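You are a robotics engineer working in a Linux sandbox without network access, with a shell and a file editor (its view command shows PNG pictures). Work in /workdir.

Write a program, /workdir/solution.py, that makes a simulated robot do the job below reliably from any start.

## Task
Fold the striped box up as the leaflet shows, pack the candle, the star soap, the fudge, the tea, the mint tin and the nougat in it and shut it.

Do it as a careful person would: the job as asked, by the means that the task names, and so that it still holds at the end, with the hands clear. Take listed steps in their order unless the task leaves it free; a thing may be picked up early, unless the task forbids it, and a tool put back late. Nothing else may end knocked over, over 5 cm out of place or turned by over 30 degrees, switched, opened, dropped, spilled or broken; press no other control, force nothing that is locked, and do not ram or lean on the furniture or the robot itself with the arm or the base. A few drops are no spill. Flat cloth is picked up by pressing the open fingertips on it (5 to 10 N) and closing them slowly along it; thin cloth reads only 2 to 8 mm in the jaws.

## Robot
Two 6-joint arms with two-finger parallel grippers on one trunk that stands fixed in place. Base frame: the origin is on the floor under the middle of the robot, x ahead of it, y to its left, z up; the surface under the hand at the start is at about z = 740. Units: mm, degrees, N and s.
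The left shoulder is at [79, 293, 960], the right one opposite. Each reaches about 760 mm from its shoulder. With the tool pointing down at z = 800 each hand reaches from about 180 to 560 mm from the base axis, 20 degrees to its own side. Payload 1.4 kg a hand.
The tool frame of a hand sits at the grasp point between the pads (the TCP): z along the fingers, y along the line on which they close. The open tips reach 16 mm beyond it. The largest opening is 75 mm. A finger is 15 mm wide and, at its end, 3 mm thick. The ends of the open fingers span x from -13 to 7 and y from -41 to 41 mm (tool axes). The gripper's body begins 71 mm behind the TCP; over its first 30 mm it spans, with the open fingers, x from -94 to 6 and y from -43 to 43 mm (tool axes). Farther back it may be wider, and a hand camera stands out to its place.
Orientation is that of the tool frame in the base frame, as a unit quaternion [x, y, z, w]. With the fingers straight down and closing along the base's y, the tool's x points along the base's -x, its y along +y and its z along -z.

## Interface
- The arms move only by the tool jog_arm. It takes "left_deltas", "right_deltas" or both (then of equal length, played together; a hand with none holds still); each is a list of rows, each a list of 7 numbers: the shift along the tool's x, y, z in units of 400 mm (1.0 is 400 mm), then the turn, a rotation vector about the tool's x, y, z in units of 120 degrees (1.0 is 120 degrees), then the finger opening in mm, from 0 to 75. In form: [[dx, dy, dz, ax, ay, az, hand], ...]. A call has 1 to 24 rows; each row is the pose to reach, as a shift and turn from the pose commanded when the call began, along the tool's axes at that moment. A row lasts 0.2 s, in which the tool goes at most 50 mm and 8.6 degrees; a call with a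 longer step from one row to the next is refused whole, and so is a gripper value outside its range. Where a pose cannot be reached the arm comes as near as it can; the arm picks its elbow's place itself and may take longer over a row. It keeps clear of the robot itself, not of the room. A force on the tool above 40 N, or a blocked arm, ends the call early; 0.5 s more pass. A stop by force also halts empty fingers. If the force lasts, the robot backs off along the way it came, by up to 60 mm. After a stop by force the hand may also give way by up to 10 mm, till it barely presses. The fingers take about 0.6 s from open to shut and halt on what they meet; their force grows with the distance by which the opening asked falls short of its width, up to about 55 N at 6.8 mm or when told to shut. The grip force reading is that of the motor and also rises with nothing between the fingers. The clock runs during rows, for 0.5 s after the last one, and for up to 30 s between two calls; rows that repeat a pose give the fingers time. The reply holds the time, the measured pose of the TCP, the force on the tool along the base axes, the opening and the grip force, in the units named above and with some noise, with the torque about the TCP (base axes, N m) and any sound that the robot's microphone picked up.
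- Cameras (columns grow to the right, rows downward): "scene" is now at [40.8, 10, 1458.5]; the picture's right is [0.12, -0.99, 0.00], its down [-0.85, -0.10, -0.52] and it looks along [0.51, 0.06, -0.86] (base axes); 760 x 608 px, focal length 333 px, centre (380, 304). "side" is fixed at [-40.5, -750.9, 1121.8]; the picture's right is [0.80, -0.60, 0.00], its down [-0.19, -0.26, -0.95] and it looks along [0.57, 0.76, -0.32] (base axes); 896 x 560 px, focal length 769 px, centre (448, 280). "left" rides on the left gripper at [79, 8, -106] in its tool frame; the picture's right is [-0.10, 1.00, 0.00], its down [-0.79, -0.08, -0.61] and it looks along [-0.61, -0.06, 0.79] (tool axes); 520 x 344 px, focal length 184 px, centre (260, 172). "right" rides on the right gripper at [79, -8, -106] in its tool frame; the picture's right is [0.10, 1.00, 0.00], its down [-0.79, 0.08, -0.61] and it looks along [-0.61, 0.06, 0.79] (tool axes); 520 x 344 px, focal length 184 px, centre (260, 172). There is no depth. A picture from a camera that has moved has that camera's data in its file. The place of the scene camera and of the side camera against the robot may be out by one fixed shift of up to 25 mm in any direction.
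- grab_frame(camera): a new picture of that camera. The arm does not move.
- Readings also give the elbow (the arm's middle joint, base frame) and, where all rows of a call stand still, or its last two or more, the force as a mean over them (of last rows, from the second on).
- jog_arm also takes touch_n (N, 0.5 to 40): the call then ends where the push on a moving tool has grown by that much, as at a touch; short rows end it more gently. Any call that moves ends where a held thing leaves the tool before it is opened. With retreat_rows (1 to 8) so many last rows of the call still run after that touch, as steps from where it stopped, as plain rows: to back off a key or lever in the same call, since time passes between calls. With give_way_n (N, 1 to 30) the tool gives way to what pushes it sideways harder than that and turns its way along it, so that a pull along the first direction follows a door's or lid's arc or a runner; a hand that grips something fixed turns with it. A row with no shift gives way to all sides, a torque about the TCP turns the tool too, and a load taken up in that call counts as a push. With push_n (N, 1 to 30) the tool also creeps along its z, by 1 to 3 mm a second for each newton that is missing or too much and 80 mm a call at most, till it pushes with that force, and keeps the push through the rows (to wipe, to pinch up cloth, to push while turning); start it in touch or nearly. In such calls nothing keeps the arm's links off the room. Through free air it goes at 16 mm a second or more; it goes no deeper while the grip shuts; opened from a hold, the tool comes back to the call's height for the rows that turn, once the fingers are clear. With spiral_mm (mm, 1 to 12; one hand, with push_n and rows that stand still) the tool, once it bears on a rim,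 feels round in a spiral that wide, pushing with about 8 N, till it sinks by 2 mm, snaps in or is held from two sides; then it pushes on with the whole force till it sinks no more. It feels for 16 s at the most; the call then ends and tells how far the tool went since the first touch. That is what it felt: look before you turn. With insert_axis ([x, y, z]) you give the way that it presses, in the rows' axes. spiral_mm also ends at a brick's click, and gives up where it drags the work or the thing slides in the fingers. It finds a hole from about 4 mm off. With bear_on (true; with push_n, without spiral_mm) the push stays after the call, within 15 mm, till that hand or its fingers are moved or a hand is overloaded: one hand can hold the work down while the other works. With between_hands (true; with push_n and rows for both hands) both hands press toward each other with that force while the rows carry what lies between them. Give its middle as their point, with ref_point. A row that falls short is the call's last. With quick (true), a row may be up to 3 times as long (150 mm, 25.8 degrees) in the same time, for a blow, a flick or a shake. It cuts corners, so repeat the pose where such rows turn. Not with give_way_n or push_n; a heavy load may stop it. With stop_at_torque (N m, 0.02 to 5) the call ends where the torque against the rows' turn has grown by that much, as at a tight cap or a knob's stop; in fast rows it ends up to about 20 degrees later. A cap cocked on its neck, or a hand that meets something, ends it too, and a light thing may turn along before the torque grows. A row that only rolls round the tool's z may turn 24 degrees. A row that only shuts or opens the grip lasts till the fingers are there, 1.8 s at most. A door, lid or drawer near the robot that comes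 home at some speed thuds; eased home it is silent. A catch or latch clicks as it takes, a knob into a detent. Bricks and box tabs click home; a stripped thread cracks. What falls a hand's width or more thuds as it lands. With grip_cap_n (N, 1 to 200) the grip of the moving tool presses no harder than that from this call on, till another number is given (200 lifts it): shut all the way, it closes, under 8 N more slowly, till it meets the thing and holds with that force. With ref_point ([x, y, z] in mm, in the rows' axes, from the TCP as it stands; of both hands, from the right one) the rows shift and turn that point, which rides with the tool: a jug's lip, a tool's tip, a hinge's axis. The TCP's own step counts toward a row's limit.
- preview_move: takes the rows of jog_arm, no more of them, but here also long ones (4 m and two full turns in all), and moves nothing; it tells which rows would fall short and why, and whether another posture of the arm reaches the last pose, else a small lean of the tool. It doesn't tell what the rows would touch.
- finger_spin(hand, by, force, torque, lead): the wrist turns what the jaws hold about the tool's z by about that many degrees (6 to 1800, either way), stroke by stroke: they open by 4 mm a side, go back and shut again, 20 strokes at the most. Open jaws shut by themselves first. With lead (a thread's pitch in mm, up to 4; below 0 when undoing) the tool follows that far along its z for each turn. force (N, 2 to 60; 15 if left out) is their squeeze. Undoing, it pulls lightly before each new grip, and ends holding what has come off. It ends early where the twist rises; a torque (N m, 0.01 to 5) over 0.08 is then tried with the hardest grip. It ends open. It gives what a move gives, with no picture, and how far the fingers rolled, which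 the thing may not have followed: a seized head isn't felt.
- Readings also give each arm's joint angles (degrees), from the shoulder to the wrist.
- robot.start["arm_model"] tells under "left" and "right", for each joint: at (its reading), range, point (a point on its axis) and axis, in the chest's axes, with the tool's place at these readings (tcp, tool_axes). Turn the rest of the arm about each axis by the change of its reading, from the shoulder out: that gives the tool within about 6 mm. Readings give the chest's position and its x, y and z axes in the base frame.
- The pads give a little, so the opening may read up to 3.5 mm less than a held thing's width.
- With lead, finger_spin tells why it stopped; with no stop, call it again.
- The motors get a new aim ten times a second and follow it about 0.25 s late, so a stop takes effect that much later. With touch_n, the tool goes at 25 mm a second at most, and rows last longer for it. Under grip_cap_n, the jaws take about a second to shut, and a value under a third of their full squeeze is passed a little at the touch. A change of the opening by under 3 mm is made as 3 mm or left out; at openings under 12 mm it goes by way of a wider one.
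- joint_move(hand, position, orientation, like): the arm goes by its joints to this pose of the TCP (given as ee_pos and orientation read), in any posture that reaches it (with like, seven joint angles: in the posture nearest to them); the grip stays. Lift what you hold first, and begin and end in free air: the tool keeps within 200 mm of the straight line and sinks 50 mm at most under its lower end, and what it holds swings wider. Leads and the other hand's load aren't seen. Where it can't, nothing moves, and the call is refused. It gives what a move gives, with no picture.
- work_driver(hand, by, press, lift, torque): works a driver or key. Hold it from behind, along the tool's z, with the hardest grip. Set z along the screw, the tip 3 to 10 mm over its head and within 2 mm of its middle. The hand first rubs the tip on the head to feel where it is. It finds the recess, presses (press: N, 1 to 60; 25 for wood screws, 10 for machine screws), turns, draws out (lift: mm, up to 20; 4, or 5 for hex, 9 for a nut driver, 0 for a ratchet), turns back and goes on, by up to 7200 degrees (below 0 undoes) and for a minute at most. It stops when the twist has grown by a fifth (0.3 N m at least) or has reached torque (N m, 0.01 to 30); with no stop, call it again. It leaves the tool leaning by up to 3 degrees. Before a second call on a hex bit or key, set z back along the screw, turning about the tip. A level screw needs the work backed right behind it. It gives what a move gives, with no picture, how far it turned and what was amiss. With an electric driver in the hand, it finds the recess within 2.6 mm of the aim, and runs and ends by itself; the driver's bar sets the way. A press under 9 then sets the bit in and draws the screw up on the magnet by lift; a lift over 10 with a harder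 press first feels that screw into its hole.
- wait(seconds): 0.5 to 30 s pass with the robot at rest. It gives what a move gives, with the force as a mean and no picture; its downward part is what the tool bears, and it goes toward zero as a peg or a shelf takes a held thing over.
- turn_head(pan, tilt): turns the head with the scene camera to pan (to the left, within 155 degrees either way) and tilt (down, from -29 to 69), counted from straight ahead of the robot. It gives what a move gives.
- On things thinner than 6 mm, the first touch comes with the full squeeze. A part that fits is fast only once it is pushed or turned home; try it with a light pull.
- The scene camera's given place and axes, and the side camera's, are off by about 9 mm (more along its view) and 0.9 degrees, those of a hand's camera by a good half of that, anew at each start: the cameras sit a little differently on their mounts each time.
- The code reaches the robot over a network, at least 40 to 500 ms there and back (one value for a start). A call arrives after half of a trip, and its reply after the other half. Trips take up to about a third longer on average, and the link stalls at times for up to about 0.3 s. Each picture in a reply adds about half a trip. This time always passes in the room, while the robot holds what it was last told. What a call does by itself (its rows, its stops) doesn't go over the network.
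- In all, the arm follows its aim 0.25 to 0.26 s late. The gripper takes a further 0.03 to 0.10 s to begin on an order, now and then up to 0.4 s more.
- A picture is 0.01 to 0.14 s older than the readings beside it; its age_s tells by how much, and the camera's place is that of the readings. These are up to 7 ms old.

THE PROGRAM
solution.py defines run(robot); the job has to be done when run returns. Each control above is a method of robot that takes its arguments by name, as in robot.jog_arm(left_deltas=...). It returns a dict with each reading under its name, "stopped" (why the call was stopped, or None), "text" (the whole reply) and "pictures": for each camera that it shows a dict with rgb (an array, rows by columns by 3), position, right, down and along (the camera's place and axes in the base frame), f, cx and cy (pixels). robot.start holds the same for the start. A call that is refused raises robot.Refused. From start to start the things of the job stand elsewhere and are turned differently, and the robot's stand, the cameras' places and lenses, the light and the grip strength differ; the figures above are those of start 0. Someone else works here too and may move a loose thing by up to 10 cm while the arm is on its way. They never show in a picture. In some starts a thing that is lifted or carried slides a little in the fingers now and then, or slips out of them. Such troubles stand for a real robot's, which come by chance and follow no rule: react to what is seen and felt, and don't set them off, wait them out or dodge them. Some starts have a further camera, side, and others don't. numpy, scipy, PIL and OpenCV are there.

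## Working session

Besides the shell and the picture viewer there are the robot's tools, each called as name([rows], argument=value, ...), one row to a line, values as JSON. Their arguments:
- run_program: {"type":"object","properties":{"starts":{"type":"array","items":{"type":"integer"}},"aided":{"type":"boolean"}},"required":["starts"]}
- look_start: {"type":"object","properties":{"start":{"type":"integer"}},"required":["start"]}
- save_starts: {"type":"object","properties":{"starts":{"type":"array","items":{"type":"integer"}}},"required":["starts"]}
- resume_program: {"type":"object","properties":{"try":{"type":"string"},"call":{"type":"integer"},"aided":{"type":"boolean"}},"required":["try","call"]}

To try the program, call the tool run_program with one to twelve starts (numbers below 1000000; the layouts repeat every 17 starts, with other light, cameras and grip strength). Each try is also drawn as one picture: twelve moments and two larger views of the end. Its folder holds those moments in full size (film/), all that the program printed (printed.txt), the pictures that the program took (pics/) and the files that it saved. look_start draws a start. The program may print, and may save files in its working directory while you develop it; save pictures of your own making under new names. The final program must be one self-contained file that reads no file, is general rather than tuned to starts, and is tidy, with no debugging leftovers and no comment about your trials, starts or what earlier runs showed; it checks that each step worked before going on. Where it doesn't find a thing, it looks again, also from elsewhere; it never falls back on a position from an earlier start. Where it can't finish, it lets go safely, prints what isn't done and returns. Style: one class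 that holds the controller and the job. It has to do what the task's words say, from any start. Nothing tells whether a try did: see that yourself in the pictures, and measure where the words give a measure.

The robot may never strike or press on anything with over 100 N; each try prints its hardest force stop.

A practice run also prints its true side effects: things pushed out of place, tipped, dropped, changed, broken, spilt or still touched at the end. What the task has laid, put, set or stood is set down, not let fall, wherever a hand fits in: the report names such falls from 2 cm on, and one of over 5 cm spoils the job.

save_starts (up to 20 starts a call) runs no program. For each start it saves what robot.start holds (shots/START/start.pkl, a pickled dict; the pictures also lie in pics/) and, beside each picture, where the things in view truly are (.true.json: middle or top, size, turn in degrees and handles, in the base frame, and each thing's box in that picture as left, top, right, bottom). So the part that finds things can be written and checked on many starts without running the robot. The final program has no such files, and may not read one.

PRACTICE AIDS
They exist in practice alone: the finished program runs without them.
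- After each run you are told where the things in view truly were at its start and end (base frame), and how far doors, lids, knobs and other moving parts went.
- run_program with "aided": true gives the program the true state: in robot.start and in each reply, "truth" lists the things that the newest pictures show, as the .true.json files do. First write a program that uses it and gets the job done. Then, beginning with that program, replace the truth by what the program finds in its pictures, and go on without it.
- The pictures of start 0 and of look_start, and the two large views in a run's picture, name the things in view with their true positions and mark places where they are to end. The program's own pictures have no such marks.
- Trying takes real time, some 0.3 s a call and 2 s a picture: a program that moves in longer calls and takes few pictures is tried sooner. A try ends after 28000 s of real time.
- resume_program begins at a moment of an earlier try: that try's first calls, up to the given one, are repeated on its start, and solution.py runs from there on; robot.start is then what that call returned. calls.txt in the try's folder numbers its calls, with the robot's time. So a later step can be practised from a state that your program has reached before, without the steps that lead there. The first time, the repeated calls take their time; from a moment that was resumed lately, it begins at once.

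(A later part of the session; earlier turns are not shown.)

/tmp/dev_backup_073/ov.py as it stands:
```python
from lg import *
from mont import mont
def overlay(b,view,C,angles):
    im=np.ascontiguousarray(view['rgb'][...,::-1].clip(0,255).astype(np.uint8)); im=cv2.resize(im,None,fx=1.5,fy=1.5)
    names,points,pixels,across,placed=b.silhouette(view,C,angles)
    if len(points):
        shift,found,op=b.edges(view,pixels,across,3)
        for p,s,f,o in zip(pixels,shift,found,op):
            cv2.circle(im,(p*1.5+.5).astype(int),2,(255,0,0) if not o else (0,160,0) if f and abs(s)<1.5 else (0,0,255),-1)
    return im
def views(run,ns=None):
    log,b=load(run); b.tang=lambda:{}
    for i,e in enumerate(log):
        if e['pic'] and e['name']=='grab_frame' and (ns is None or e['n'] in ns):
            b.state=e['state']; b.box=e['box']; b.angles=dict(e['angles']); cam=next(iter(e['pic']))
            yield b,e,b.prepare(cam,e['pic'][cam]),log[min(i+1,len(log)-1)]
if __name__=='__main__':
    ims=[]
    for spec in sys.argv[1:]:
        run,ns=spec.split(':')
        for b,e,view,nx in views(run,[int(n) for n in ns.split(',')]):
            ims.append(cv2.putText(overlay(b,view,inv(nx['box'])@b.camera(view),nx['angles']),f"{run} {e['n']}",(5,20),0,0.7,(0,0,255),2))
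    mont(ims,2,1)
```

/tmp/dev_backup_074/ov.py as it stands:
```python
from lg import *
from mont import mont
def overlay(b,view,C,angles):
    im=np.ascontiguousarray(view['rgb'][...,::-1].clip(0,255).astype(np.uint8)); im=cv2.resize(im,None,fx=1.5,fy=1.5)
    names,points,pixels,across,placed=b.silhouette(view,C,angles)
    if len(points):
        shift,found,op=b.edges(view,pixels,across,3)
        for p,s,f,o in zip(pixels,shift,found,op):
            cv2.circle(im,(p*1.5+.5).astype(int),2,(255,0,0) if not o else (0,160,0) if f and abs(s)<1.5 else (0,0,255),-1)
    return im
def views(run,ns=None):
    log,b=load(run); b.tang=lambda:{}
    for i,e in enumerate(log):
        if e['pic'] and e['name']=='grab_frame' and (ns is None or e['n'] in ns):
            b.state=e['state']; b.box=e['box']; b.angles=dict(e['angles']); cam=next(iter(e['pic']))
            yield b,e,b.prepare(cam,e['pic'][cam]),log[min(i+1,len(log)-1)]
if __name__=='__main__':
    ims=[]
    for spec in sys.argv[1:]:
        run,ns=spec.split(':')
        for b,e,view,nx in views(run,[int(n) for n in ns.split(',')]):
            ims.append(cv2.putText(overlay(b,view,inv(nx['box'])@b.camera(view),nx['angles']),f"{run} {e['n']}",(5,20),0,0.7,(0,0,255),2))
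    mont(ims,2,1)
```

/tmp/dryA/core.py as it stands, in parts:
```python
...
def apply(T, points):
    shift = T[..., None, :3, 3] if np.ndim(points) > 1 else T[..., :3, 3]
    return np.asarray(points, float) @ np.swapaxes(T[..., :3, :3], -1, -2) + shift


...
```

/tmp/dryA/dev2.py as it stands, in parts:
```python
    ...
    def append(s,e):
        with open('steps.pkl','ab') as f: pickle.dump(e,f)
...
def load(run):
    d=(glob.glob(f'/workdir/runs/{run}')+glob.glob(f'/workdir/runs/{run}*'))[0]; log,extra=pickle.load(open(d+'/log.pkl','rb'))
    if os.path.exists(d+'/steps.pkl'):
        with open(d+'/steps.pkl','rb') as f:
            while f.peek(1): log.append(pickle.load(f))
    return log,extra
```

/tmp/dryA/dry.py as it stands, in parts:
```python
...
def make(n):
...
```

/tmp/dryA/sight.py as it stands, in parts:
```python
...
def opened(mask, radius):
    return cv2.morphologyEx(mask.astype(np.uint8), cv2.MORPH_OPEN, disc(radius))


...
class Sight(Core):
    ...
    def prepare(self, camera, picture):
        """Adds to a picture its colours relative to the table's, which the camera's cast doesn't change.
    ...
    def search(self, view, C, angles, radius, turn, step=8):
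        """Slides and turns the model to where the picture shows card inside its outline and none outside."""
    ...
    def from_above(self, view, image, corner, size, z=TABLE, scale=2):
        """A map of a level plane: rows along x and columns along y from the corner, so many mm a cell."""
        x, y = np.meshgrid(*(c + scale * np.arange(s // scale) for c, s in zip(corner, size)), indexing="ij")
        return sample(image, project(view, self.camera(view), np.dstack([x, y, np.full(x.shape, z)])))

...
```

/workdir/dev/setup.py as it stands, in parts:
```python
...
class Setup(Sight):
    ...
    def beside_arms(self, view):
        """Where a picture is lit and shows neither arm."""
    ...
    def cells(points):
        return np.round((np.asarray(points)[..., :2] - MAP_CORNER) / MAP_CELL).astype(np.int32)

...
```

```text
truly, parts that move: striped box right side turns from 90 (shut) to 0 (open) degrees: 0 at the start, 0 to 148.6 on the way, 90.1 at the end; striped box right front ear turns from 90 (shut) to 0 (open) degrees: -0 at the start, -17.6 to 152.9 on the way, 89.6 at the end; striped box front wall turns from 90 (shut) to 0 (open) degrees: -0.1 at the start, -1.1 to 90.5 on the way, 89.5 at the end; striped box wall top turns from 90 (shut) to 0 (open) degrees: 0 at the start, -0.1 to 96.2 on the way, 90.5 at the end; striped box right back ear turns from 90 (shut) to 0 (open) degrees: 0 at the start, -18 to 154.3 on the way, 89.5 at the end; striped box back wall turns from 90 (shut) to 0 (open) degrees: 0 at the start, -1.1 to 90.5 on the way, 87.7 at the end; striped box inner wall turns from 90 (shut) to 0 (open) degrees: 0 at the start, -0.1 to 127.5 on the way, 88.7 at the end; striped box left side turns from 90 (shut) to 0 (open) degrees: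 -0 at the start, -0 to 148.5 on the way, 89.4 at the end

start 1003: the program ran to its end; ended at 1339 s after 658 calls; force stops 1, the hardest at 40 N; side effects: none; picture: runs/090_start1003/film.png
truly, at the start (base frame, mm): striped box middle [513.0, -133.0, 741.0], turned 169.0 degrees; candle middle [398.0, 155.0, 760.0], turned 40.0 degrees; striped box inside top [513.0, -134.0, 742.0], turned 169.0 degrees; star soap middle [454.0, 198.0, 758.0], turned 27.0 degrees; fudge middle [445.0, 90.0, 760.0], turned 123.0 degrees; tea middle [502.0, 131.0, 760.0], turned 42.0 degrees; mint tin middle [491.0, 26.0, 760.0], turned 24.0 degrees; nougat middle [548.0, 66.0, 760.0], turned 130.0 degrees; treats board middle [473.0, 111.0, 746.0], turned 36.0 degrees; striped box right side middle [398.0, -111.0, 741.0], turned to 0.0 degrees (shut 90.0, open 0.0); striped box right front ear middle [417.0, -16.0, 741.0], turned to -0.0 degrees (shut 90.0, open 0.0); striped box right back ear middle [381.0, -204.0, 741.0], turned to 0.0 degrees (shut 90.0, open 0.0); striped box inner wall middle [542.0, 16.0, 741.0], turned to -0.0 degrees (shut 90.0, open 0.0); striped box wall top middle [537.0, -11.0, 741.0], turned to -0.0 degrees (shut 90.0, open 0.0); striped box right lid wing middle [371.0, -301.0, 741.0], turned to 0.0 degrees (shut 90.0, open 0.0); striped box front wall middle [532.0, -39.0, 741.0], turned to -0.0 degrees (shut 90.0, open 0.0)
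truly, at the end (base frame, mm): striped box middle [359.0, -85.0, 741.0], turned -166.0 degrees; candle middle [402.0, -96.0, 752.0], turned 13.0 degrees; striped box inside top [359.0, -86.0, 742.0], turned -166.0 degrees; star soap middle [321.0, -119.0, 751.0], turned -26.0 degrees; fudge middle [365.0, -118.0, 751.0], turned 105.0 degrees; tea middle [393.0, -52.0, 752.0], turned 15.0 degrees; mint tin middle [311.0, -73.0, 751.0], turned 3.0 degrees; nougat middle [355.0, -66.0, 751.0], turned 104.0 degrees; treats board middle [467.0, 109.0, 744.0], turned 33.0 degrees; striped box wall top middle [342.0, -19.0, 793.0], turned to 88.1 degrees (shut 90.0, open 0.0); striped box front wall middle [342.0, -17.0, 767.0], turned to 89.5 degrees (shut 90.0, open 0.0); striped box left front ear middle [403.0, -5.0, 767.0], turned to 89.6 degrees (shut 90.0, open 0.0); striped box inner wall middle [343.0, -22.0, 768.0], turned to 91.1 degrees (shut 90.0, open 0.0); striped box lid flap middle [344.0, -26.0, 772.0], turned to 88.1 degrees (shut 90.0, open 0.0); striped box right front ear middle [282.0, -35.0, 767.0], turned to 89.6 degrees (shut 90.0, open 0.0); striped box lid middle [360.0, -90.0, 794.0], turned to 91.7 degrees (shut 90.0, open 0.0)
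truly, parts that move: striped box right side turns from 90 (shut) to 0 (open) degrees: 0 at the start, 0 to 146.6 on the way, 89.4 at the end; striped box right front ear turns from 90 (shut) to 0 (open) degrees: -0 at the start, -12 to 152.5 on the way, 89.6 at the end; striped box right back ear turns from 90 (shut) to 0 (open) degrees: 0 at the start, -12.3 to 150.8 on the way, 89.5 at the end; striped box inner wall turns from 90 (shut) to 0 (open) degrees: -0 at the start, -0.1 to 133.4 on the way, 91.1 at the end; striped box wall top turns from 90 (shut) to 0 (open) degrees: -0 at the start, -0.7 to 97.3 on the way, 88.1 at the end; striped box right lid wing turns from 90 (shut) to 0 (open) degrees: 0 at the start, -0.5 to 159.9 on the way, 89.9 at the end; striped box front wall turns from 90 (shut) to 0 (open) degrees: -0 at the start, -2.3 to 90.5 on the way, 89.5 at the end; striped box back wall turns from 90 (shut) to 0 (open) degrees: 0 at the start, -1.2 to 90.5 on the way, 87.7 at the end
Trouble: there is no place for the box where the hands can work on it
Trouble: there is no place for the box where the hands can work on it

start 1018: the program ran to its end; ended at 1242 s after 611 calls; force stops 0; side effects: none; picture: runs/090_start1018/film.png
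truly, at the start (base frame, mm): striped box middle [266.0, -249.0, 741.0], turned 173.0 degrees; candle middle [290.0, 169.0, 759.0], turned 19.0 degrees; striped box inside top [266.0, -250.0, 742.0], turned 173.0 degrees; star soap middle [358.0, 190.0, 758.0], turned 6.0 degrees; fudge middle [311.0, 92.0, 758.0], turned 102.0 degrees; tea middle [379.0, 110.0, 759.0], turned 21.0 degrees; mint tin middle [332.0, 15.0, 758.0], turned 3.0 degrees; nougat middle [400.0, 33.0, 758.0], turned 109.0 degrees; treats board middle [345.0, 101.0, 744.0], turned 15.0 degrees; striped box inner wall middle [284.0, -98.0, 741.0], turned to -0.0 degrees (shut 90.0, open 0.0); striped box wall top middle [281.0, -126.0, 741.0], turned to -0.0 degrees (shut 90.0, open 0.0); striped box front wall middle [278.0, -154.0, 741.0], turned to -0.0 degrees (shut 90.0, open 0.0); striped box right front ear middle [162.0, -139.0, 741.0], turned to -0.0 degrees (shut 90.0, open 0.0); striped box left front ear middle [394.0, -167.0, 741.0], turned to -0.0 degrees (shut 90.0, open 0.0); striped box right side middle [150.0, -234.0, 741.0], turned to -0.0 degrees (shut 90.0, open 0.0); striped box left side middle [382.0, -263.0, 741.0], turned to -0.0 degrees (shut 90.0, open 0.0)
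truly, at the end (base frame, mm): striped box middle [375.0, -132.0, 741.0], turned 174.0 degrees; candle middle [414.0, -158.0, 752.0], turned -22.0 degrees; striped box inside top [375.0, -133.0, 742.0], turned 174.0 degrees; star soap middle [330.0, -154.0, 751.0], turned -41.0 degrees; fudge middle [371.0, -163.0, 751.0], turned 84.0 degrees; tea middle [419.0, -113.0, 752.0], turned -6.0 degrees; mint tin middle [335.0, -104.0, 751.0], turned -16.0 degrees; nougat middle [378.0, -105.0, 751.0], turned 84.0 degrees; treats board middle [345.0, 101.0, 744.0], turned 15.0 degrees; striped box right back ear middle [305.0, -192.0, 767.0], turned to 89.5 degrees (shut 90.0, open 0.0); striped box wall top middle [381.0, -64.0, 793.0], turned to 90.9 degrees (shut 90.0, open 0.0); striped box back wall middle [368.0, -202.0, 767.0], turned to 87.7 degrees (shut 90.0, open 0.0); striped box front wall middle [382.0, -62.0, 767.0], turned to 89.5 degrees (shut 90.0, open 0.0); striped box inner wall middle [381.0, -67.0, 767.0], turned to 88.3 degrees (shut 90.0, open 0.0); striped box lid flap middle [381.0, -71.0, 773.0], turned to 88.1 degrees (shut 90.0, open 0.0); striped box left back ear middle [431.0, -205.0, 767.0], turned to 89.5 degrees (shut 90.0, open 0.0)
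truly, parts that move: striped box inner wall turns from 90 (shut) to 0 (open) degrees: -0 at the start, -0.1 to 128 on the way, 88.3 at the end; striped box wall top turns from 90 (shut) to 0 (open) degrees: -0 at the start, -0.5 to 96.5 on the way, 90.9 at the end; striped box front wall turns from 90 (shut) to 0 (open) degrees: -0 at the start, -0.2 to 90.5 on the way, 89.5 at the end; striped box right front ear turns from 90 (shut) to 0 (open) degrees: -0 at the start, -8.7 to 151.7 on the way, 89.6 at the end; striped box left front ear turns from 90 (shut) to 0 (open) degrees: -0 at the start, -12.9 to 152.8 on the way, 89.6 at the end; striped box right side turns from 90 (shut) to 0 (open) degrees: -0 at the start, -0 to 144.9 on the way, 89.8 at the end; striped box left side turns from 90 (shut) to 0 (open) degrees: -0 at the start, -0 to 147 on the way, 89.4 at the end; striped box lid flap turns from 90 (shut) to 0 (open) degrees: 0 at the start, -12.3 to 136.4 on the way, 88.1 at the end

start 1014: the program ran to its end; ended at 940 s after 574 calls; force stops 0; side effects: none; picture: runs/090_start1014/film.png
truly, at the start (base frame, mm): striped box middle [440.0, -150.0, 741.0], turned -149.0 degrees; candle middle [499.0, 144.0, 759.0], turned -100.0 degrees; striped box inside top [441.0, -151.0, 742.0], turned -149.0 degrees; star soap middle [484.0, 75.0, 758.0], turned -113.0 degrees; fudge middle [422.0, 164.0, 758.0], turned -17.0 degrees; tea middle [404.0, 96.0, 759.0], turned -98.0 degrees; mint tin middle [344.0, 183.0, 758.0], turned -116.0 degrees; nougat middle [327.0, 116.0, 758.0], turned -10.0 degrees; striped box right front ear middle [291.0, -126.0, 741.0], turned to -0.0 degrees (shut 90.0, open 0.0); striped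 box inner wall middle [363.0, -19.0, 741.0], turned to -0.0 degrees (shut 90.0, open 0.0); striped box wall top middle [377.0, -43.0, 741.0], turned to -0.0 degrees (shut 90.0, open 0.0); striped box front wall middle [392.0, -67.0, 741.0], turned to -0.0 degrees (shut 90.0, open 0.0); striped box right side middle [339.0, -209.0, 741.0], turned to -0.0 degrees (shut 90.0, open 0.0); treats board middle [413.0, 130.0, 744.0], turned -104.0 degrees; striped box left front ear middle [492.0, -7.0, 741.0], turned to -0.0 degrees (shut 90.0, open 0.0); striped box right back ear middle [388.0, -291.0, 741.0], turned to 0.0 degrees (shut 90.0, open 0.0)
truly, at the end (base frame, mm): striped box middle [386.0, -222.0, 741.0], turned -146.0 degrees; candle middle [499.0, 144.0, 759.0], turned -100.0 degrees; striped box inside top [387.0, -223.0, 742.0], turned -146.0 degrees; star soap middle [484.0, 75.0, 758.0], turned -113.0 degrees; fudge middle [422.0, 164.0, 758.0], turned -17.0 degrees; tea middle [404.0, 96.0, 759.0], turned -98.0 degrees; mint tin middle [344.0, 183.0, 758.0], turned -116.0 degrees; nougat middle [327.0, 116.0, 758.0], turned -10.0 degrees; striped box wall top middle [317.0, -119.0, 741.0], turned to 0.9 degrees (shut 90.0, open 0.0); striped box inner wall middle [301.0, -96.0, 741.0], turned to -0.0 degrees (shut 90.0, open 0.0); striped box left front ear middle [410.0, -90.0, 767.0], turned to -0.5 degrees (shut 90.0, open 0.0); striped box front wall middle [333.0, -143.0, 741.0], turned to -0.0 degrees (shut 90.0, open 0.0); striped box left side middle [464.0, -170.0, 767.0], turned to 84.4 degrees (shut 90.0, open 0.0); striped box right side middle [289.0, -288.0, 741.0], turned to 0.1 degrees (shut 90.0, open 0.0); striped box right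 front ear middle [236.0, -207.0, 741.0], turned to 0.1 degrees (shut 90.0, open 0.0); striped box back wall middle [440.0, -302.0, 741.0], turned to -0.0 degrees (shut 90.0, open 0.0)
truly, parts that move: striped box right front ear turns from 90 (shut) to 0 (open) degrees: -0 at the start, -0 to 0.5 on the way, 0.1 at the end; striped box inner wall turns from 90 (shut) to 0 (open) degrees: -0 at the start, -0.1 to -0 on the way, -0 at the end; striped box wall top turns from 90 (shut) to 0 (open) degrees: -0 at the start, -0 to 0.9 on the way, 0.9 at the end; striped box front wall turns from 90 (shut) to 0 (open) degrees: -0 at the start, -0.1 to 0.3 on the way, -0 at the end; striped box right side turns from 90 (shut) to 0 (open) degrees: -0 at the start, -0.1 to 1.1 on the way, 0.1 at the end; striped box left front ear turns from 90 (shut) to 0 (open) degrees: -0 at the start, -13.9 to 0.4 on the way, -0.5 at the end; striped box right back ear turns from 90 (shut) to 0 (open) degrees: 0 at the start, 0 to 0.6 on the way, 0.4 at the end; striped box right lid wing turns from 90 (shut) to 0 (open) degrees: 0 at the start, 0 to 0.1 on the way, 0.1 at the end
Trouble: the sides don't stay up
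Trouble: the sides don't stay up
Trouble: the sides don't stay up
Trouble: the sides don't stay up
Trouble: the sides don't stay up
```

```bash
cd /workdir/runs/090_start1014; head -40 log.txt | sed -E 's/ +/ /g' | cut -c1-200
```

```text
21 56s calibrated 6 of 6 [ 0.9 -0.9] [ 0.9 -0.5 0.1 1. 0.4 5.4] [ 1.2 -1.2 0.3 -0.6 0.8 2.7]
21 56s route [ 469. -193.7] -148.5 [ 409. -253.7] -148.5 n 251 slack 30.0 toll 9.0 8
25 66s sliding tip [18.1 62.6 0.1] e [-9.4 6. -1.4] F [-7. -3. 17.] w 0.0 37.8 [434 -166 0 y-150 t0]
26 68s sliding tip [62.1 68.4 -0.1] e [-6.7 2. -2.4] F [-7. -1. 16.] w 0.0 36.8 [402 -193 0 y-150 t0]
27 69s sliding tip [78.6 71.8 0.6] e [-3.9 2.1 -2.3] F [-6. 0. 17.] w 0.0 38.1 [389 -205 0 y-150 t0]
60 176s calibrated 9 of 10 [ 0.6 -0.2] [ 0.9 -0.7 0.3 1.2 0.5 5.5] [ 1.3 -1.4 0.7 -0.8 0.7 2.5]
60 176s DONE prepare the work [389 -205 0 y-150 t0]
62 182s see right 1.00 90 [-0.2 -2. -0.3] -0.0 fs 0>-1~2(0)
71 196s stroke -1 None tip [-95.5 -2.5 16.5] e [ 3.6 -2.5 -4.7] F [ 1. -0. 13.] w 47.8 0.0 fs=14 [388 -205 0 y-150 t0]
75 201s see right 0.99 85 [ 1.5 -0.3 -0.3] 0.2 fs 11>12~3(14)
83 214s stroke 12 None tip [-98.4 -4.5 18. ] e [-1.5 -4.5 -0.3] F [-2. 0. 10.] w 45.3 8.3 fs=56 [381 -209 0 y-149 t0]
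87 218s see right 0.99 80 [ 8.3 -1.5 -0.3] 1.0 fs 24>26~3(26)
95 231s # ['stopped in row 9 (right hand): the held thing left the tool; the commanded pose is now the measured one']
98 234s stroke 26 None tip [-95.2 -3.1 22.5] e [-5.2 -3.1 4.2] F [-1. -1. 13.] w 36.8 3.9 fs=64 [372 -216 0 y-148 t0]
102 239s see right 0.99 74 [13.7 0.1 -0.2] 1.7 fs 38>35~2(33)
110 251s stroke 35 130 tip [-69.9 -2.2 7.6] e [ 4. -2.2 -3.3] F [-2. -1. 7.] w 19.1 0.0 fs=129 [369 -218 0 y-147 t0]
114 256s see right 1.00 77 [0. 0.1 0.2] 0.6 fs 70>67~1(64)
114 256s route [ 400.8 -261.1] -145.9 [ 440.8 -261.1] -145.9 n 9025 slack 25.0 toll 1.0 5
117 275s pinched tip [-91.7 3.7 37.4] e [6.1 0.2 2.3] F [-1. 0. 2.] w 1.2 27.5 fs=77 [363 -224 0 y-147 t0]
122 280s see right 1.00 56 [ 3.6 -2.7 0.7] -0.4
124 284s see right 1.00 78 [ 0. 0. -0.] -0.7 ns 0>-2~5(0)
134 300s stroke 0 None tip [98.9 -2.2 18.2] e [-0.2 -2.2 -4.4] F [-5. 1. 16.] w 47.1 0.1 fs=64 [402 -220 0 y-147 t0]
138 304s see right 1.00 76 [ 3.1 -1.2 -0.2] 0.5 ns 12>-1~6(0)
147 319s stroke 12 None tip [94. -2.7 16.8] e [-2.9 -2.7 -5.8] F [-4. 1. 15.] w 42.8 0.0 fs=64 [399 -221 0 y-147 t0]
151 324s see right 1.00 73 [ 3.7 -1. -0.3] 0.2 ns 24>36~7(0)
160 338s stroke 24 None tip [90.1 -2.2 15.2] e [-1.3 -2.2 -4.7] F [-4. 0. 16.] w 38.9 0.0 fs=64 [394 -223 0 y-147 t0]
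164 342s see right 0.99 68 [ 5.2 -0.1 -0.1] 0.3 ns 36>38~6(1)
173 356s stroke 36 130 tip [77.4 -3.7 8.9] e [ 3.8 -3.7 -0.7] F [2. 0. 7.] w 18.6 0.1 fs=64 [389 -225 0 y-146 t0]
177 361s see right 0.98 66 [ 4.7 -1.4 0.3] -0.0 ns 70>42~5(0)
177 361s DONE raise the sides fs=64 [390 -224 0 y-146 t0]
184 378s see right 0.82 90 [ 1.7 7.7 -0.4] 1.0 ns 55>55~5(0)
194 390s pushed over tip [61.7 0.2 18.4] e [ 1. 0.2 -1.1] F [ 0. 0. -0.] w 0.0 42.1 fs=64 [390 -225 0 y-146 t0]
198 395s see right 0.98 111 [-1.8 -3. 0.4] -0.2 ns 86>59~3(0) nfe -10>-10~6(0) nbe -10>-10~6(1)
200 401s see right 0.99 91 [-2. -0.1 -0. ] 0.0 fs 65>64~1(64)
210 413s pushed over tip [-66.3 0.5 20. ] e [-1.5 0.5 0.1] F [-5. -0. 4.] w 0.0 36.9 ffe=-14 fs=148 fbe=-14 [390 -225 0 y-146 t0]
214 418s see right 0.96 81 [1. 0.9 0.2] -0.4 fs 86>87~1(85) ffe -10>-3~2(-1) fbe -10>-5~2(-1)
222 430s see right 0.80 87 [ 3.1 3.7 -0.3] 0.4 ns 59>59~5(0)
232 443s pushed over tip [60.5 -0.1 18.6] e [-0.2 -0.1 -0.8] F [-0. 1. -0.] w 0.0 36.2 fs=85 [390 -225 0 y-146 t0]
236 448s see right 0.97 107 [-1.7 -4.1 0.6] -0.1 ns 86>59~3(0) nfe -10>-10~6(0) nbe -10>-10~6(1)
244 458s see right 0.80 86 [ 1.7 5.4 -0.1] 0.3 ns 59>59~5(0)
```

```bash
cd /workdir/runs/; for s in 91 1072; do echo == $s; sed -n '/DONE crease the flap/,$p' 090_start$s/log.txt | sed -E 's/ +/ /g; s/ (front|top|inner|nfe|ffe|ns|fs|nbe|fbe|nw|fw|flap)=[0-9-]+//g' | cut -c1-230; done; grep -h -B4 -A3 "tea isn" 090_start1013/log.txt 090_start1017/log.txt | sed -E 's/ +/ /g; s/ (front|top|inner|nfe|ffe|ns|fs|nbe|fbe|nw|fw|flap)=[0-9-]+//g' | cut -c1-200
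```

```text
== 91
546 1091s DONE crease the flap back=33 [391 -111 0 y159 t0]
546 1091s route [ 361.9 -175. ] 157.4 [ 351.9 -165. ] 167.4 n 20 slack 14.1 toll 1.0 2
554 1108s see scene 0.00 0 [-0. 0.1 0. ] -0.0
557 1114s see right 0.95 172 [-1.8 -4.8 0.9] -0.6
557 1114s DONE set the box down back=19 [373 -95 0 y169 t0]
559 1118s see scene 0.00 0 [0. 0. 0.] -0.0
562 1124s see right 0.94 171 [-0. -0.6 0.3] 0.1
569 1136s gripped candle tip [-128.1 -176.9 16.2] e [0.5 0. 1.2] F [ 0. -0. 1.] w 37.2 10.6 back=19 [373 -95 0 y169 t0]
571 1139s # ['left hand out of reach, approached as far as the arm can: row 6 (row 6: the arm would meet the other arm; short by 30.0 mm and 6.0 degrees)']
572 1140s REFUSED joint_move it found no way there; nothing moved
574 1144s TROUBLE Trouble('left hand out of reach, approached as far as the arm can: row 6 (row 6: the arm would meet the other arm; short by 30.0 mm and 6.0 degrees)') back=19 [373 -95 0 y169 t0]
584 1159s see scene 0.00 0 [0. 0. 0.] -0.0
587 1166s see right 0.91 144 [-0.4 1. -0. ] 0.4
589 1170s see scene 0.00 0 [0. 0. 0.] -0.0
592 1177s see right 0.89 154 [-0.5 0.6 -0.1] -0.1
599 1189s gripped candle tip [-131. -177.3 15.2] e [-1.1 -1.2 0.2] F [ 0. -0. 1.] w 37.3 10.1 back=19 [373 -95 0 y169 t0]
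601 1192s # ['left hand out of reach, approached as far as the arm can: row 6 (row 6: the arm would meet the other arm; short by 7.0 mm and 1.0 degrees)', 'the le
602 1193s # ['the left forearm leant on something, up to 6 N']
605 1198s TROUBLE Trouble('left hand out of reach, approached as far as the arm can: row 6 (row 6: the arm would meet the other arm; short by 7.0 mm and 1.0 degrees)') back=19 [373 -95 0 y169 t0]
615 1213s see scene 0.00 0 [0. 0. 0.] -0.0
618 1220s see right 0.93 157 [ 0.4 0.1 -0.1] 0.0
620 1224s see scene 0.00 0 [0. 0. 0.] -0.0
623 1230s see right 0.89 154 [-0.5 0.8 -0.2] 0.0
630 1243s gripped candle tip [-128. -176.6 16. ] e [0.2 0.4 1. ] F [ 1. -0. 1.] w 37.3 11.3 back=19 [373 -95 0 y169 t0]
632 1247s # ['left hand out of reach, approached as far as the arm can: row 7 (row 7: the arm would meet the other arm; short by 8.0 mm and 1.0 degrees)', 'the le
633 1248s # ['the left forearm leant on something, up to 7 N']
636 1252s TROUBLE Trouble('left hand out of reach, approached as far as the arm can: row 7 (row 7: the arm would meet the other arm; short by 8.0 mm and 1.0 degrees)') back=19 [373 -95 0 y169 t0]
646 1267s see scene 0.00 0 [0. 0. 0.] -0.0
649 1273s see right 0.93 161 [ 0.2 -0.8 -0.1] 0.1
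651 1277s see scene 0.00 0 [0. 0. 0.] -0.0
654 1283s see right 0.92 154 [ 0.2 0.1 -0. ] 0.1
661 1294s gripped candle tip [-127.5 -178.8 16.3] e [-0.1 -0.9 1.2] F [-0. -0. 0.] w 37.3 10.8 back=19 [373 -95 0 y169 t0]
663 1298s # ['left hand out of reach, approached as far as the arm can: row 7 (row 7: the arm would meet the other arm; short by 8.0 mm and 2.0 degrees)', 'the le
664 1299s # ['the left forearm leant on something, up to 7 N']
667 1304s TROUBLE Trouble('left hand out of reach, approached as far as the arm can: row 7 (row 7: the arm would meet the other arm; short by 8.0 mm and 2.0 degrees)') back=19 [373 -95 0 y169 t0]
677 1318s see scene 0.00 0 [0. 0. 0.] -0.0
680 1324s see right 0.92 156 [ 0. 0.8 -0.2] -0.2
682 1328s see scene 0.00 0 [0. 0. 0.] -0.0
685 1334s see right 0.93 159 [-0.1 -0.2 -0.3] 0.1
692 1346s gripped candle tip [-128.5 -179.3 16.5] e [-0.5 -0.3 1.5] F [ 0. -0. 0.] w 37.2 10.6 back=19 [373 -95 0 y169 t0]
694 1350s # ['left hand out of reach, approached as far as the arm can: row 6 (row 6: the arm would meet the other arm; short by 9.0 mm and 2.0 degrees)', 'the le
695 1350s # ['the left forearm leant on something, up to 7 N']
698 1355s TROUBLE Trouble('left hand out of reach, approached as far as the arm can: row 6 (row 6: the arm would meet the other arm; short by 9.0 mm and 2.0 degrees)') back=19 [373 -95 0 y169 t0]
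705 1364s GAVE UP
== 1072
554 1100s DONE crease the flap [395 -86 0 y160 t0]
561 1110s see scene 0.00 0 [0. 0. 0.1] 0.0
564 1117s see right 0.66 136 [-10. -6.8 0.1] 0.7
564 1117s DONE set the box down back=15 [395 -86 0 y160 t0]
566 1122s see scene 0.00 0 [0. 0. 0.1] 0.0
569 1128s see right 0.60 131 [-0.3 -1.2 -0.3] -0.7
576 1141s gripped candle tip [ 102.2 -207.4 14.4] e [ 0.6 1. -0.6] F [ 0. -0. 0.] w 37.1 11.1 back=15 [395 -86 0 y160 t0]
578 1146s # ['left hand out of reach, approached as far as the arm can: row 14 (row 14: the arm would meet the other arm; short by 6.0 mm and 1.0 degrees)']
579 1146s REFUSED joint_move it found no way there; nothing moved
581 1152s TROUBLE Trouble('left hand out of reach, approached as far as the arm can: row 14 (row 14: the arm would meet the other arm; short by 6.0 mm and 1.0 degrees)') back=15 [395 -86 0 y160 t0]
591 1166s see scene 0.00 0 [0. 0. 0.1] 0.0
594 1174s see right 0.63 136 [-0.5 0.1 -0.2] 0.1
596 1178s see scene 0.00 0 [0. 0. 0.1] 0.0
599 1186s see right 0.59 132 [-0.9 0.2 -0.3] -0.2
599 1186s TROUBLE Trouble("the box wasn't found") back=15 [395 -86 0 y160 t0]
607 1198s see scene 0.00 0 [0. 0. 0.1] 0.0
610 1205s see right 0.63 133 [-0.7 0.1 -0.3] -0.1
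612 1210s see scene 0.00 0 [0. 0. 0.1] 0.0
615 1218s see right 0.63 132 [-1. -0.5 -0.2] -0.2
622 1230s gripped candle tip [ 106.7 -206.2 15. ] e [-0.4 0. -0.3] F [-1. -0. 1.] w 37.1 10.4 back=15 [395 -86 0 y160 t0]
624 1236s # ['left hand out of reach, approached as far as the arm can: row 16 (row 16: the arm would meet the other arm; short by 23.0 mm and 4.0 degrees)']
625 1237s REFUSED joint_move it found no way there; nothing moved
627 1243s TROUBLE Trouble('left hand out of reach, approached as far as the arm can: row 16 (row 16: the arm would meet the other arm; short by 23.0 mm and 4.0 degrees)') back=15 [395 -86 0 y160 t0]
637 1257s see scene 0.00 0 [0. 0. 0.1] 0.0
640 1264s see right 0.60 132 [ 0.6 -0.5 -0.3] -0.0
642 1269s see scene 0.00 0 [0. 0. 0.1] 0.0
645 1276s see right 0.59 130 [-0.7 0.5 -0.1] 0.1
645 1276s TROUBLE Trouble("the box wasn't found") back=15 [395 -86 0 y160 t0]
653 1287s see scene 0.00 0 [0. 0. 0.1] 0.0
656 1293s see right 0.62 130 [-0.6 -0.2 -0.1] 0.1
658 1298s see scene 0.00 0 [0. 0. 0.1] 0.0
661 1304s see right 0.62 135 [-0.2 0.8 -0.2] 0.0
668 1316s gripped candle tip [ 109.3 -205.7 15. ] e [ 0.3 0.6 -0.2] F [ 0. -0. 0.] w 37.1 10.2 back=15 [395 -86 0 y160 t0]
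669 1319s # ['stopped in row 5 (left hand): the held thing left the tool; the commanded pose is now the measured one']
670 1319s # ['stopped (left hand): the held thing left the tool; the commanded pose is now the measured one']
671 1320s TROUBLE Trouble('stopped in row 5 (left hand): the held thing left the tool; the commanded pose is now the measured one') back=15 [395 -86 0 y160 t0]
677 1326s GAVE UP
553 1124s lies fudge [ 2. 29.2 10. ] 0 [415 -65 0 y176 t0]
553 1124s DONE pack the fudge back=16 [415 -65 0 y176 t0]
555 1129s see scene 0.93 146 [ 0.1 -0.6 0.1] 0.1
560 1141s gripped tea tip [ 44.9 -282.3 14.7] e [-0.2 -1.7 -0. ] F [-0. 0. 0.] w 0.0 18.4 back=16 [415 -65 0 y176 t0]
560 1141s TROUBLE Trouble("the tea isn't between the fingers") back=16 [415 -65 0 y176 t0]
569 1152s see scene 0.93 143 [0. 0.1 0.1] -0.0
570 1152s see scene 0.89 140 [ 0.2 -0.8 0.1] -0.1
575 1163s gripped tea tip [ 109.6 -306.9 14.6] e [-0.2 -0.3 -0.1] F [ 0. -0. 0.] w 37.7 12.2 back=16 [415 -65 0 y176 t0]
--
530 1153s lies fudge [ 2. 28.4 10. ] 0 [381 -64 0 y174 t0]
530 1153s DONE pack the fudge back=20 [381 -64 0 y174 t0]
532 1158s see scene 0.87 162 [-0.1 -0.2 -0.1] -0.1
537 1171s gripped tea tip [ -11.2 -247.8 16.4] e [ 0.5 -0.3 1.7] F [ 0. -0. 0.] w 0.0 19.8 back=20 [381 -64 0 y174 t0]
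537 1171s TROUBLE Trouble("the tea isn't between the fingers") back=20 [381 -64 0 y174 t0]
546 1182s see scene 0.87 159 [ 0.3 -0.1 -0.2] 0.1
547 1182s see scene 0.84 154 [ 0.4 0.2 -0.1] -0.1
552 1195s gripped tea tip [ 47. -243.6 16. ] e [-1.3 -0.7 1.2] F [-0. -0. 0.] w 37.7 11.7 back=20 [381 -64 0 y174 t0]
```

```bash
cd /workdir/dev; cat ov.py; python - <<'EOF_PY'
from dev2 import *
log,extra=load('090_start1014')
print(extra['edge'])
ims=[]
for e in log:
    if e['pic'] and e['n'] in (60,124,138,151,177,198):
        for k,p in e['pic'].items():
            im=np.asarray(p['rgb']); im=cv2.resize(im,(520,344)); ims.append(im)
cv2.imwrite('/tmp/m.png',np.vstack([np.hstack(ims[:3]),np.hstack(ims[3:6])])[...,::-1])
EOF_PY
```

```text
# overlay of the model (red: before, green: after the fit) on logged pictures: python dev/ov.py RUN:n ...
import sys; sys.path.insert(0,'/workdir/dev')
from dry import *
from dev2 import load
ims=[]; b=make(0); cache={}
for a in sys.argv[1:]:
    run,n=a.split(':'); n=int(n)
    if run not in cache: cache[run]=load(run.replace('_','_start'))
    log,extra=cache[run]; b.__dict__.update(extra)
    i=[k for k,e in enumerate(log) if e['n']==n][0]; e=log[i]
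    cam=list(e['pic'])[0]; b.state=e['state']; v=b.prepare(cam,e['pic'][cam])
    im=np.ascontiguousarray(e['pic'][cam]['rgb'][...,::-1]).copy()
    for s,col in (e,(0,0,255)),(log[min(i+1,len(log)-1)],(0,160,0)):
        b.angles=s['angles']; P=project(v,inv(s['box'])@b.camera(v),b.card_points())
        for p in P: cv2.circle(im,tuple(int(x) for x in np.clip(p,-999,9999)),1,col,-1)
    if cam=='scene':
        c=np.clip(P.mean(0),(130,86),(630,520)).astype(int); im=cv2.resize(im[c[1]-86:c[1]+86,c[0]-130:c[0]+130],(520,344),interpolation=cv2.INTER_CUBIC)
    cv2.putText(im,a,(5,335),0,0.6,(0,255,255),2); ims.append(im)
ims+=[ims[0]*0]*(len(ims)%2)
cv2.imwrite('/workdir/v/a.png',np.vstack([np.hstack(ims[k:k+2]) for k in range(0,len(ims),2)]))
258.0
```

View /tmp/m.png

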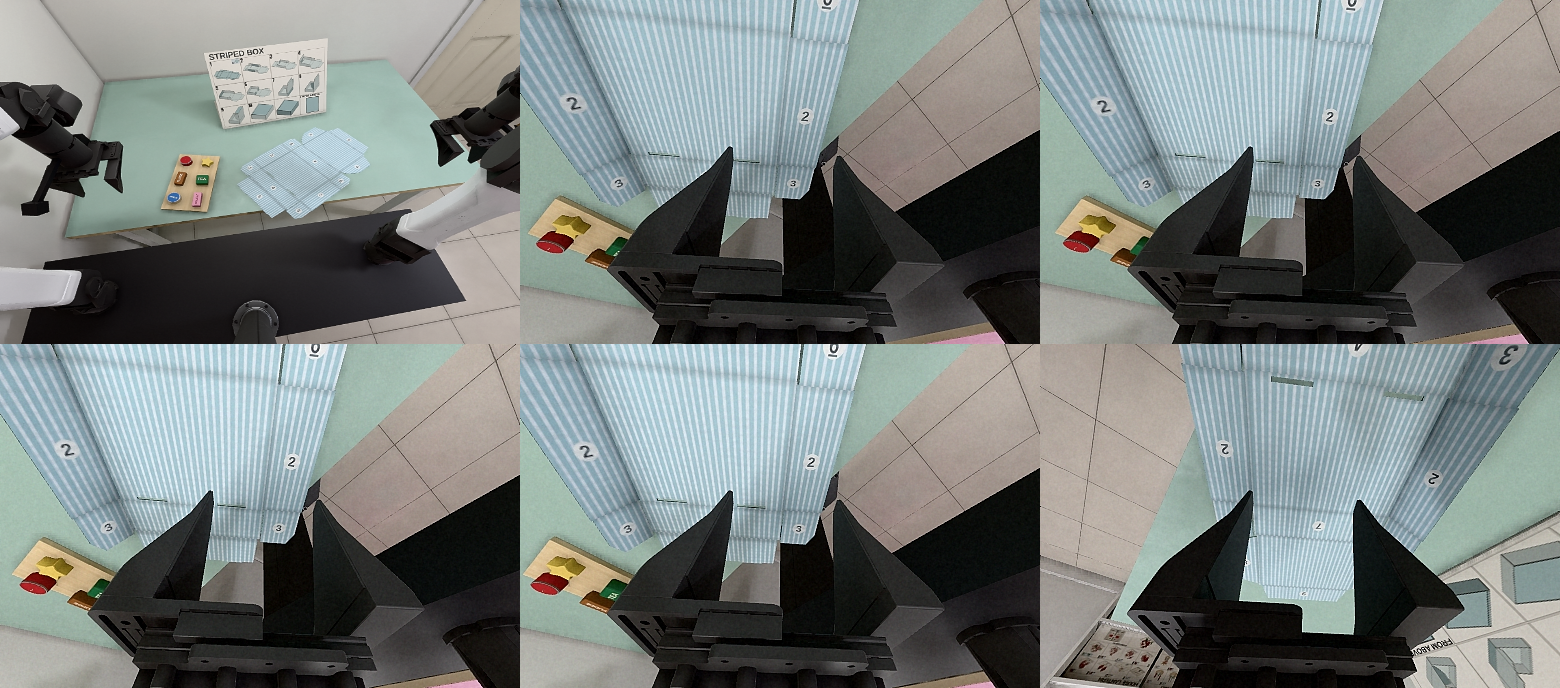

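```bash
cd /workdir/dev; cat > /tmp/edge.py <<'EOF_PY'
import sys; sys.path.insert(0,'/workdir/dev')
from dry import *
from dev2 import load
b=make(0)
for run in sys.argv[1:]:
    log,extra=load(run); b.__dict__.update(extra)
    es=[e for e in log if e['pic'] and 'scene' in e['pic'] and e['n']<90]
    for e in es[-1:]:
        b.state=e['state']; v=b.prepare('scene',e['pic']['scene'])
        colour,shown=(b.from_above(v,im,MAP_CORNER,MAP_SIZE,scale=MAP_CELL) for im in (v['chroma'],b.beside_arms(v)))
        table=opened((np.linalg.norm(colour,axis=2)<0.06)&(shown>0.5),1)
        cols=b.cells([(0,y) for y in range(-600,500,60)])[:,1]
        print(run,e['n'],extra['edge'],table.argmax(0)[cols]*3)
EOF_PY
python /tmp/edge.py 090_start1014 090_start1013 090_start1008 090_start1010 090_start1003 090_start1017 090_start1019 090_start1004 090_start1001
```

```text
090_start1014 60 258.0 [288 267 267 267 264 264 564 546 510 264 261 258 258 258 258 258 255 255 252]
090_start1013 70 195.0 [291 258 228 195 192 192 195 510 195 195 198 198 201 201 204 204 204 204 219]
090_start1008 61 306.0 [327 327 324 324 321 597 603 570 540 315 312 312 309 309 306 303 303 300   0]
090_start1010 59 258.0 [303 306 417 492 543 252 252 255 258 261 261 264 267 270 273 276 279 285   0]
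090_start1003 73 240.0 [303 270 264 507 531 258 258 255 252 249 249 246 246 243 243 240 237 234   0]
090_start1017 68 225.0 [264 237 225 414 477 525 225 225 225 225 225 225 225 228 228 228 228 228 228]
090_start1019 73 186.0 [246 219 198 198 195 195 195 192 192 192 189 189 186 186 186 186 186 186 198]
090_start1004 61 168.0 [282 252 219 189 174 177 468 444 420 171 171 168 168 168 168 165 165 201 222]
090_start1001 61 186.0 [288 378 441 438 459 465 471 471 423 192 192 189 189 186 186 183 183 198   0]
```

```bash
cd /workdir/dev; cat > /tmp/edge2.py <<'EOF_PY'
import sys; sys.path.insert(0,'/workdir/dev')
from dry import *
from dev2 import load
b=make(0)
log,extra=load('090_start1014'); b.__dict__.update(extra)
ims=[]
for n in 60,124,151:
    e=[e for e in log if e['n']==n][0]; b.state=e['state']; cam=list(e['pic'])[0]; v=b.prepare(cam,e['pic'][cam])
    im=np.ascontiguousarray(b.from_above(v,v['rgb'],(200,-450),(250,330),scale=0.7).clip(0,255).astype(np.uint8))
    for x in range(200,450,20): cv2.line(im,(0,int((x-200)/0.7)),(20,int((x-200)/0.7)),(255,0,0)); cv2.putText(im,str(x),(22,int((x-200)/0.7)+4),0,0.4,(255,0,0))
    for u,vv in (91,0),(143,0),(151,0):
        p=apply(e['box'],[u,vv,0]); cv2.circle(im,(int((p[1]+450)/0.7),int((p[0]-200)/0.7)),2,(255,0,0),-1)
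    print(e['box'][:2,3],e['tb']['centre'])
    ims.append(im)
cv2.imwrite('/tmp/m.png',np.hstack(ims)[...,::-1])
EOF_PY
python /tmp/edge2.py
```

```text
[ 386.6 -197.7] [389.0, -205.0, 741.0]
[ 402.3 -210.6] [406.0, -219.0, 741.0]
[ 399.2 -211.6] [399.0, -222.0, 741.0]
```

View /tmp/m.png

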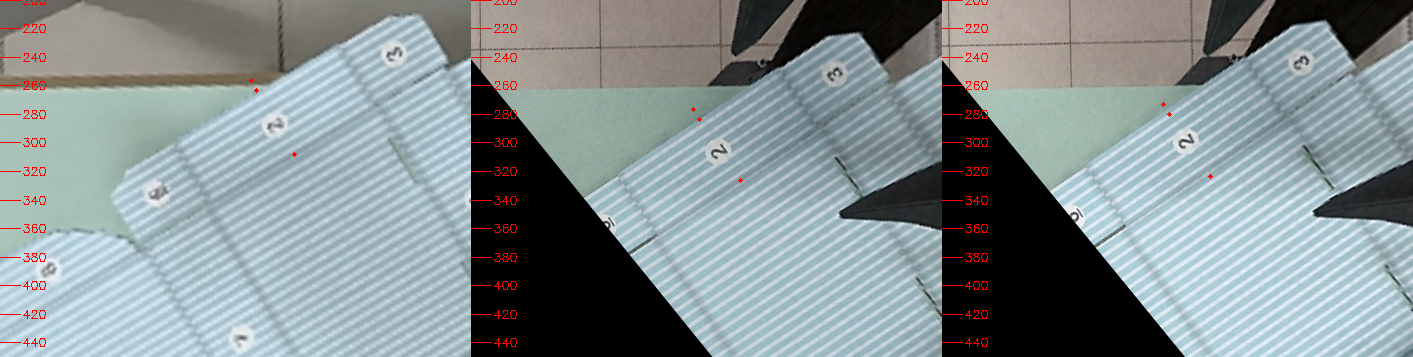

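```bash
cd /workdir/runs; sed -n '/TROUBLE/,$p' 090_start1014/log.txt | head -8 | sed -E 's/ +/ /g' | cut -c1-200; python - <<'EOF_PY'
import glob,re
import numpy as np
rows=[]
for f in sorted(glob.glob('/workdir/runs/07[4-9]*/log.txt')+glob.glob('/workdir/runs/0[89]*/log.txt')):
    prev=''
    for l in open(f):
        m=re.search(r'see right.* (ns|fs|inner) (-?\d+)>(-?\d+)~(\d+)\((-?\d+)\)$',l.strip())
        if m and ' stroke ' in prev and int(m[5])!=999:
            rows.append((f.split('/')[3],m[1],*map(int,m.groups()[1:]),prev.split('stroke')[1].split('tip')[0].strip()))
        if '#' not in l: prev=l
print(len(rows))
for r in rows:
    if r[4]>=5 or abs(r[3]-r[5])>8: print(r)
print([ (k,sum(1 for r in rows if r[1]==k and r[6].split()[0] in('0','-0','-1','1','2','-2','3') ), sum(1 for r in rows if r[1]==k and r[6].split()[0] in('0','-0','-1','1','2','-2','3') and r[5]<4)) for k in ('ns','fs','inner')])
EOF_PY
```

```text
260 478s TROUBLE Trouble("the sides don't stay up") fs=85 [390 -225 0 y-146 t0]
269 493s see scene 0.99 265 [-0.1 -0.4 0.2] 0.2 ns 60>12~3(0) fs 85>85~1(85)
271 504s see right 0.95 149 [-1.2 0.5 0.1] -0.3 ns 12>14~6(0) fs 85>86~1(85)
277 517s see right 0.96 127 [ 3.8 4.3 -0.4] 0.2 ns 12>10~3(0)
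287 530s pushed over tip [59.8 0.7 18.5] e [-0.9 0.7 -0.9] F [ 0. 0. -1.] w 0.0 41.4 fs=85 [391 -227 0 y-146 t0]
291 534s see right 0.97 108 [-2.2 -3.1 0.7] -0.1 ns 86>59~3(0) nfe -10>-10~6(0) nbe -10>-10~6(1)
299 545s see right 0.80 86 [ 2.3 4.4 -0.2] 0.6 ns 59>59~5(0)
309 558s pushed over tip [60.4 0.8 19.2] e [-0.4 0.8 -0.3] F [ 2. -1. 1.] w 0.0 41.7 fs=85 [391 -227 0 y-146 t0]
716
('081_start79', 'ns', 10, 2, 7, 8, '-2 None')
('081_start79', 'ns', 22, 0, 6, 10, '10 None')
('081_start79', 'ns', 19, 10, 10, 16, '7 None')
('090_start1014', 'ns', 12, -1, 6, 0, '0 None')
('090_start1014', 'ns', 24, 36, 7, 0, '12 None')
('090_start1014', 'ns', 36, 38, 6, 1, '24 None')
('090_start1014', 'ns', 70, 42, 5, 0, '36 130')
[('ns', 64, 13), ('fs', 54, 5), ('inner', 23, 2)]
```

```bash
cd /workdir/dev; python ov.py 090_1072:564 090_1072:599 090_91:557 090_1072:554
```

```text
Traceback (most recent call last):
  File "/workdir/dev/ov.py", line 11, in <module>
    cam=list(e['pic'])[0]; b.state=e['state']; v=b.prepare(cam,e['pic'][cam])
        ~~~~~~~~~~~~~~^^^
IndexError: list index out of range
```

View /workdir/v/a.png

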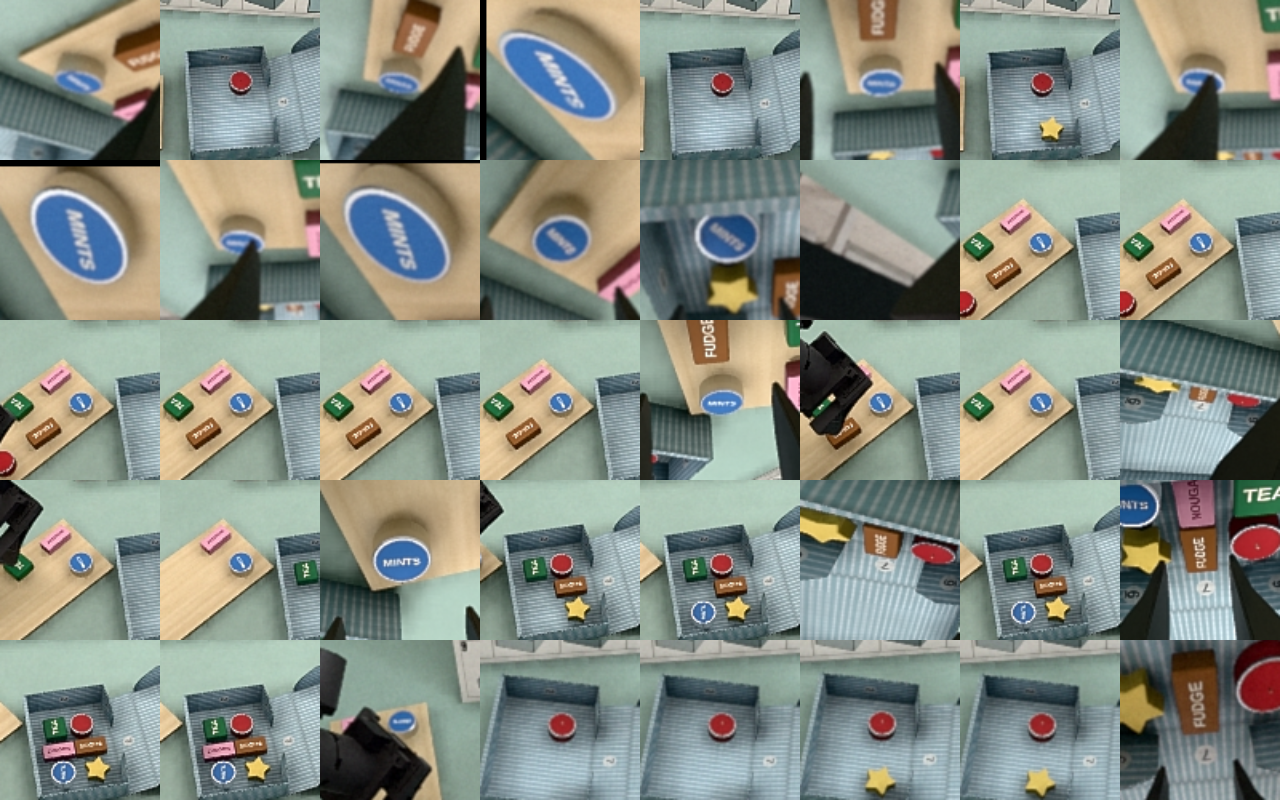

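```bash
cd /workdir/dev; python ov.py 090_1072:564 090_1072:599 090_91:557 090_91:562
```

```text
(no output)
```

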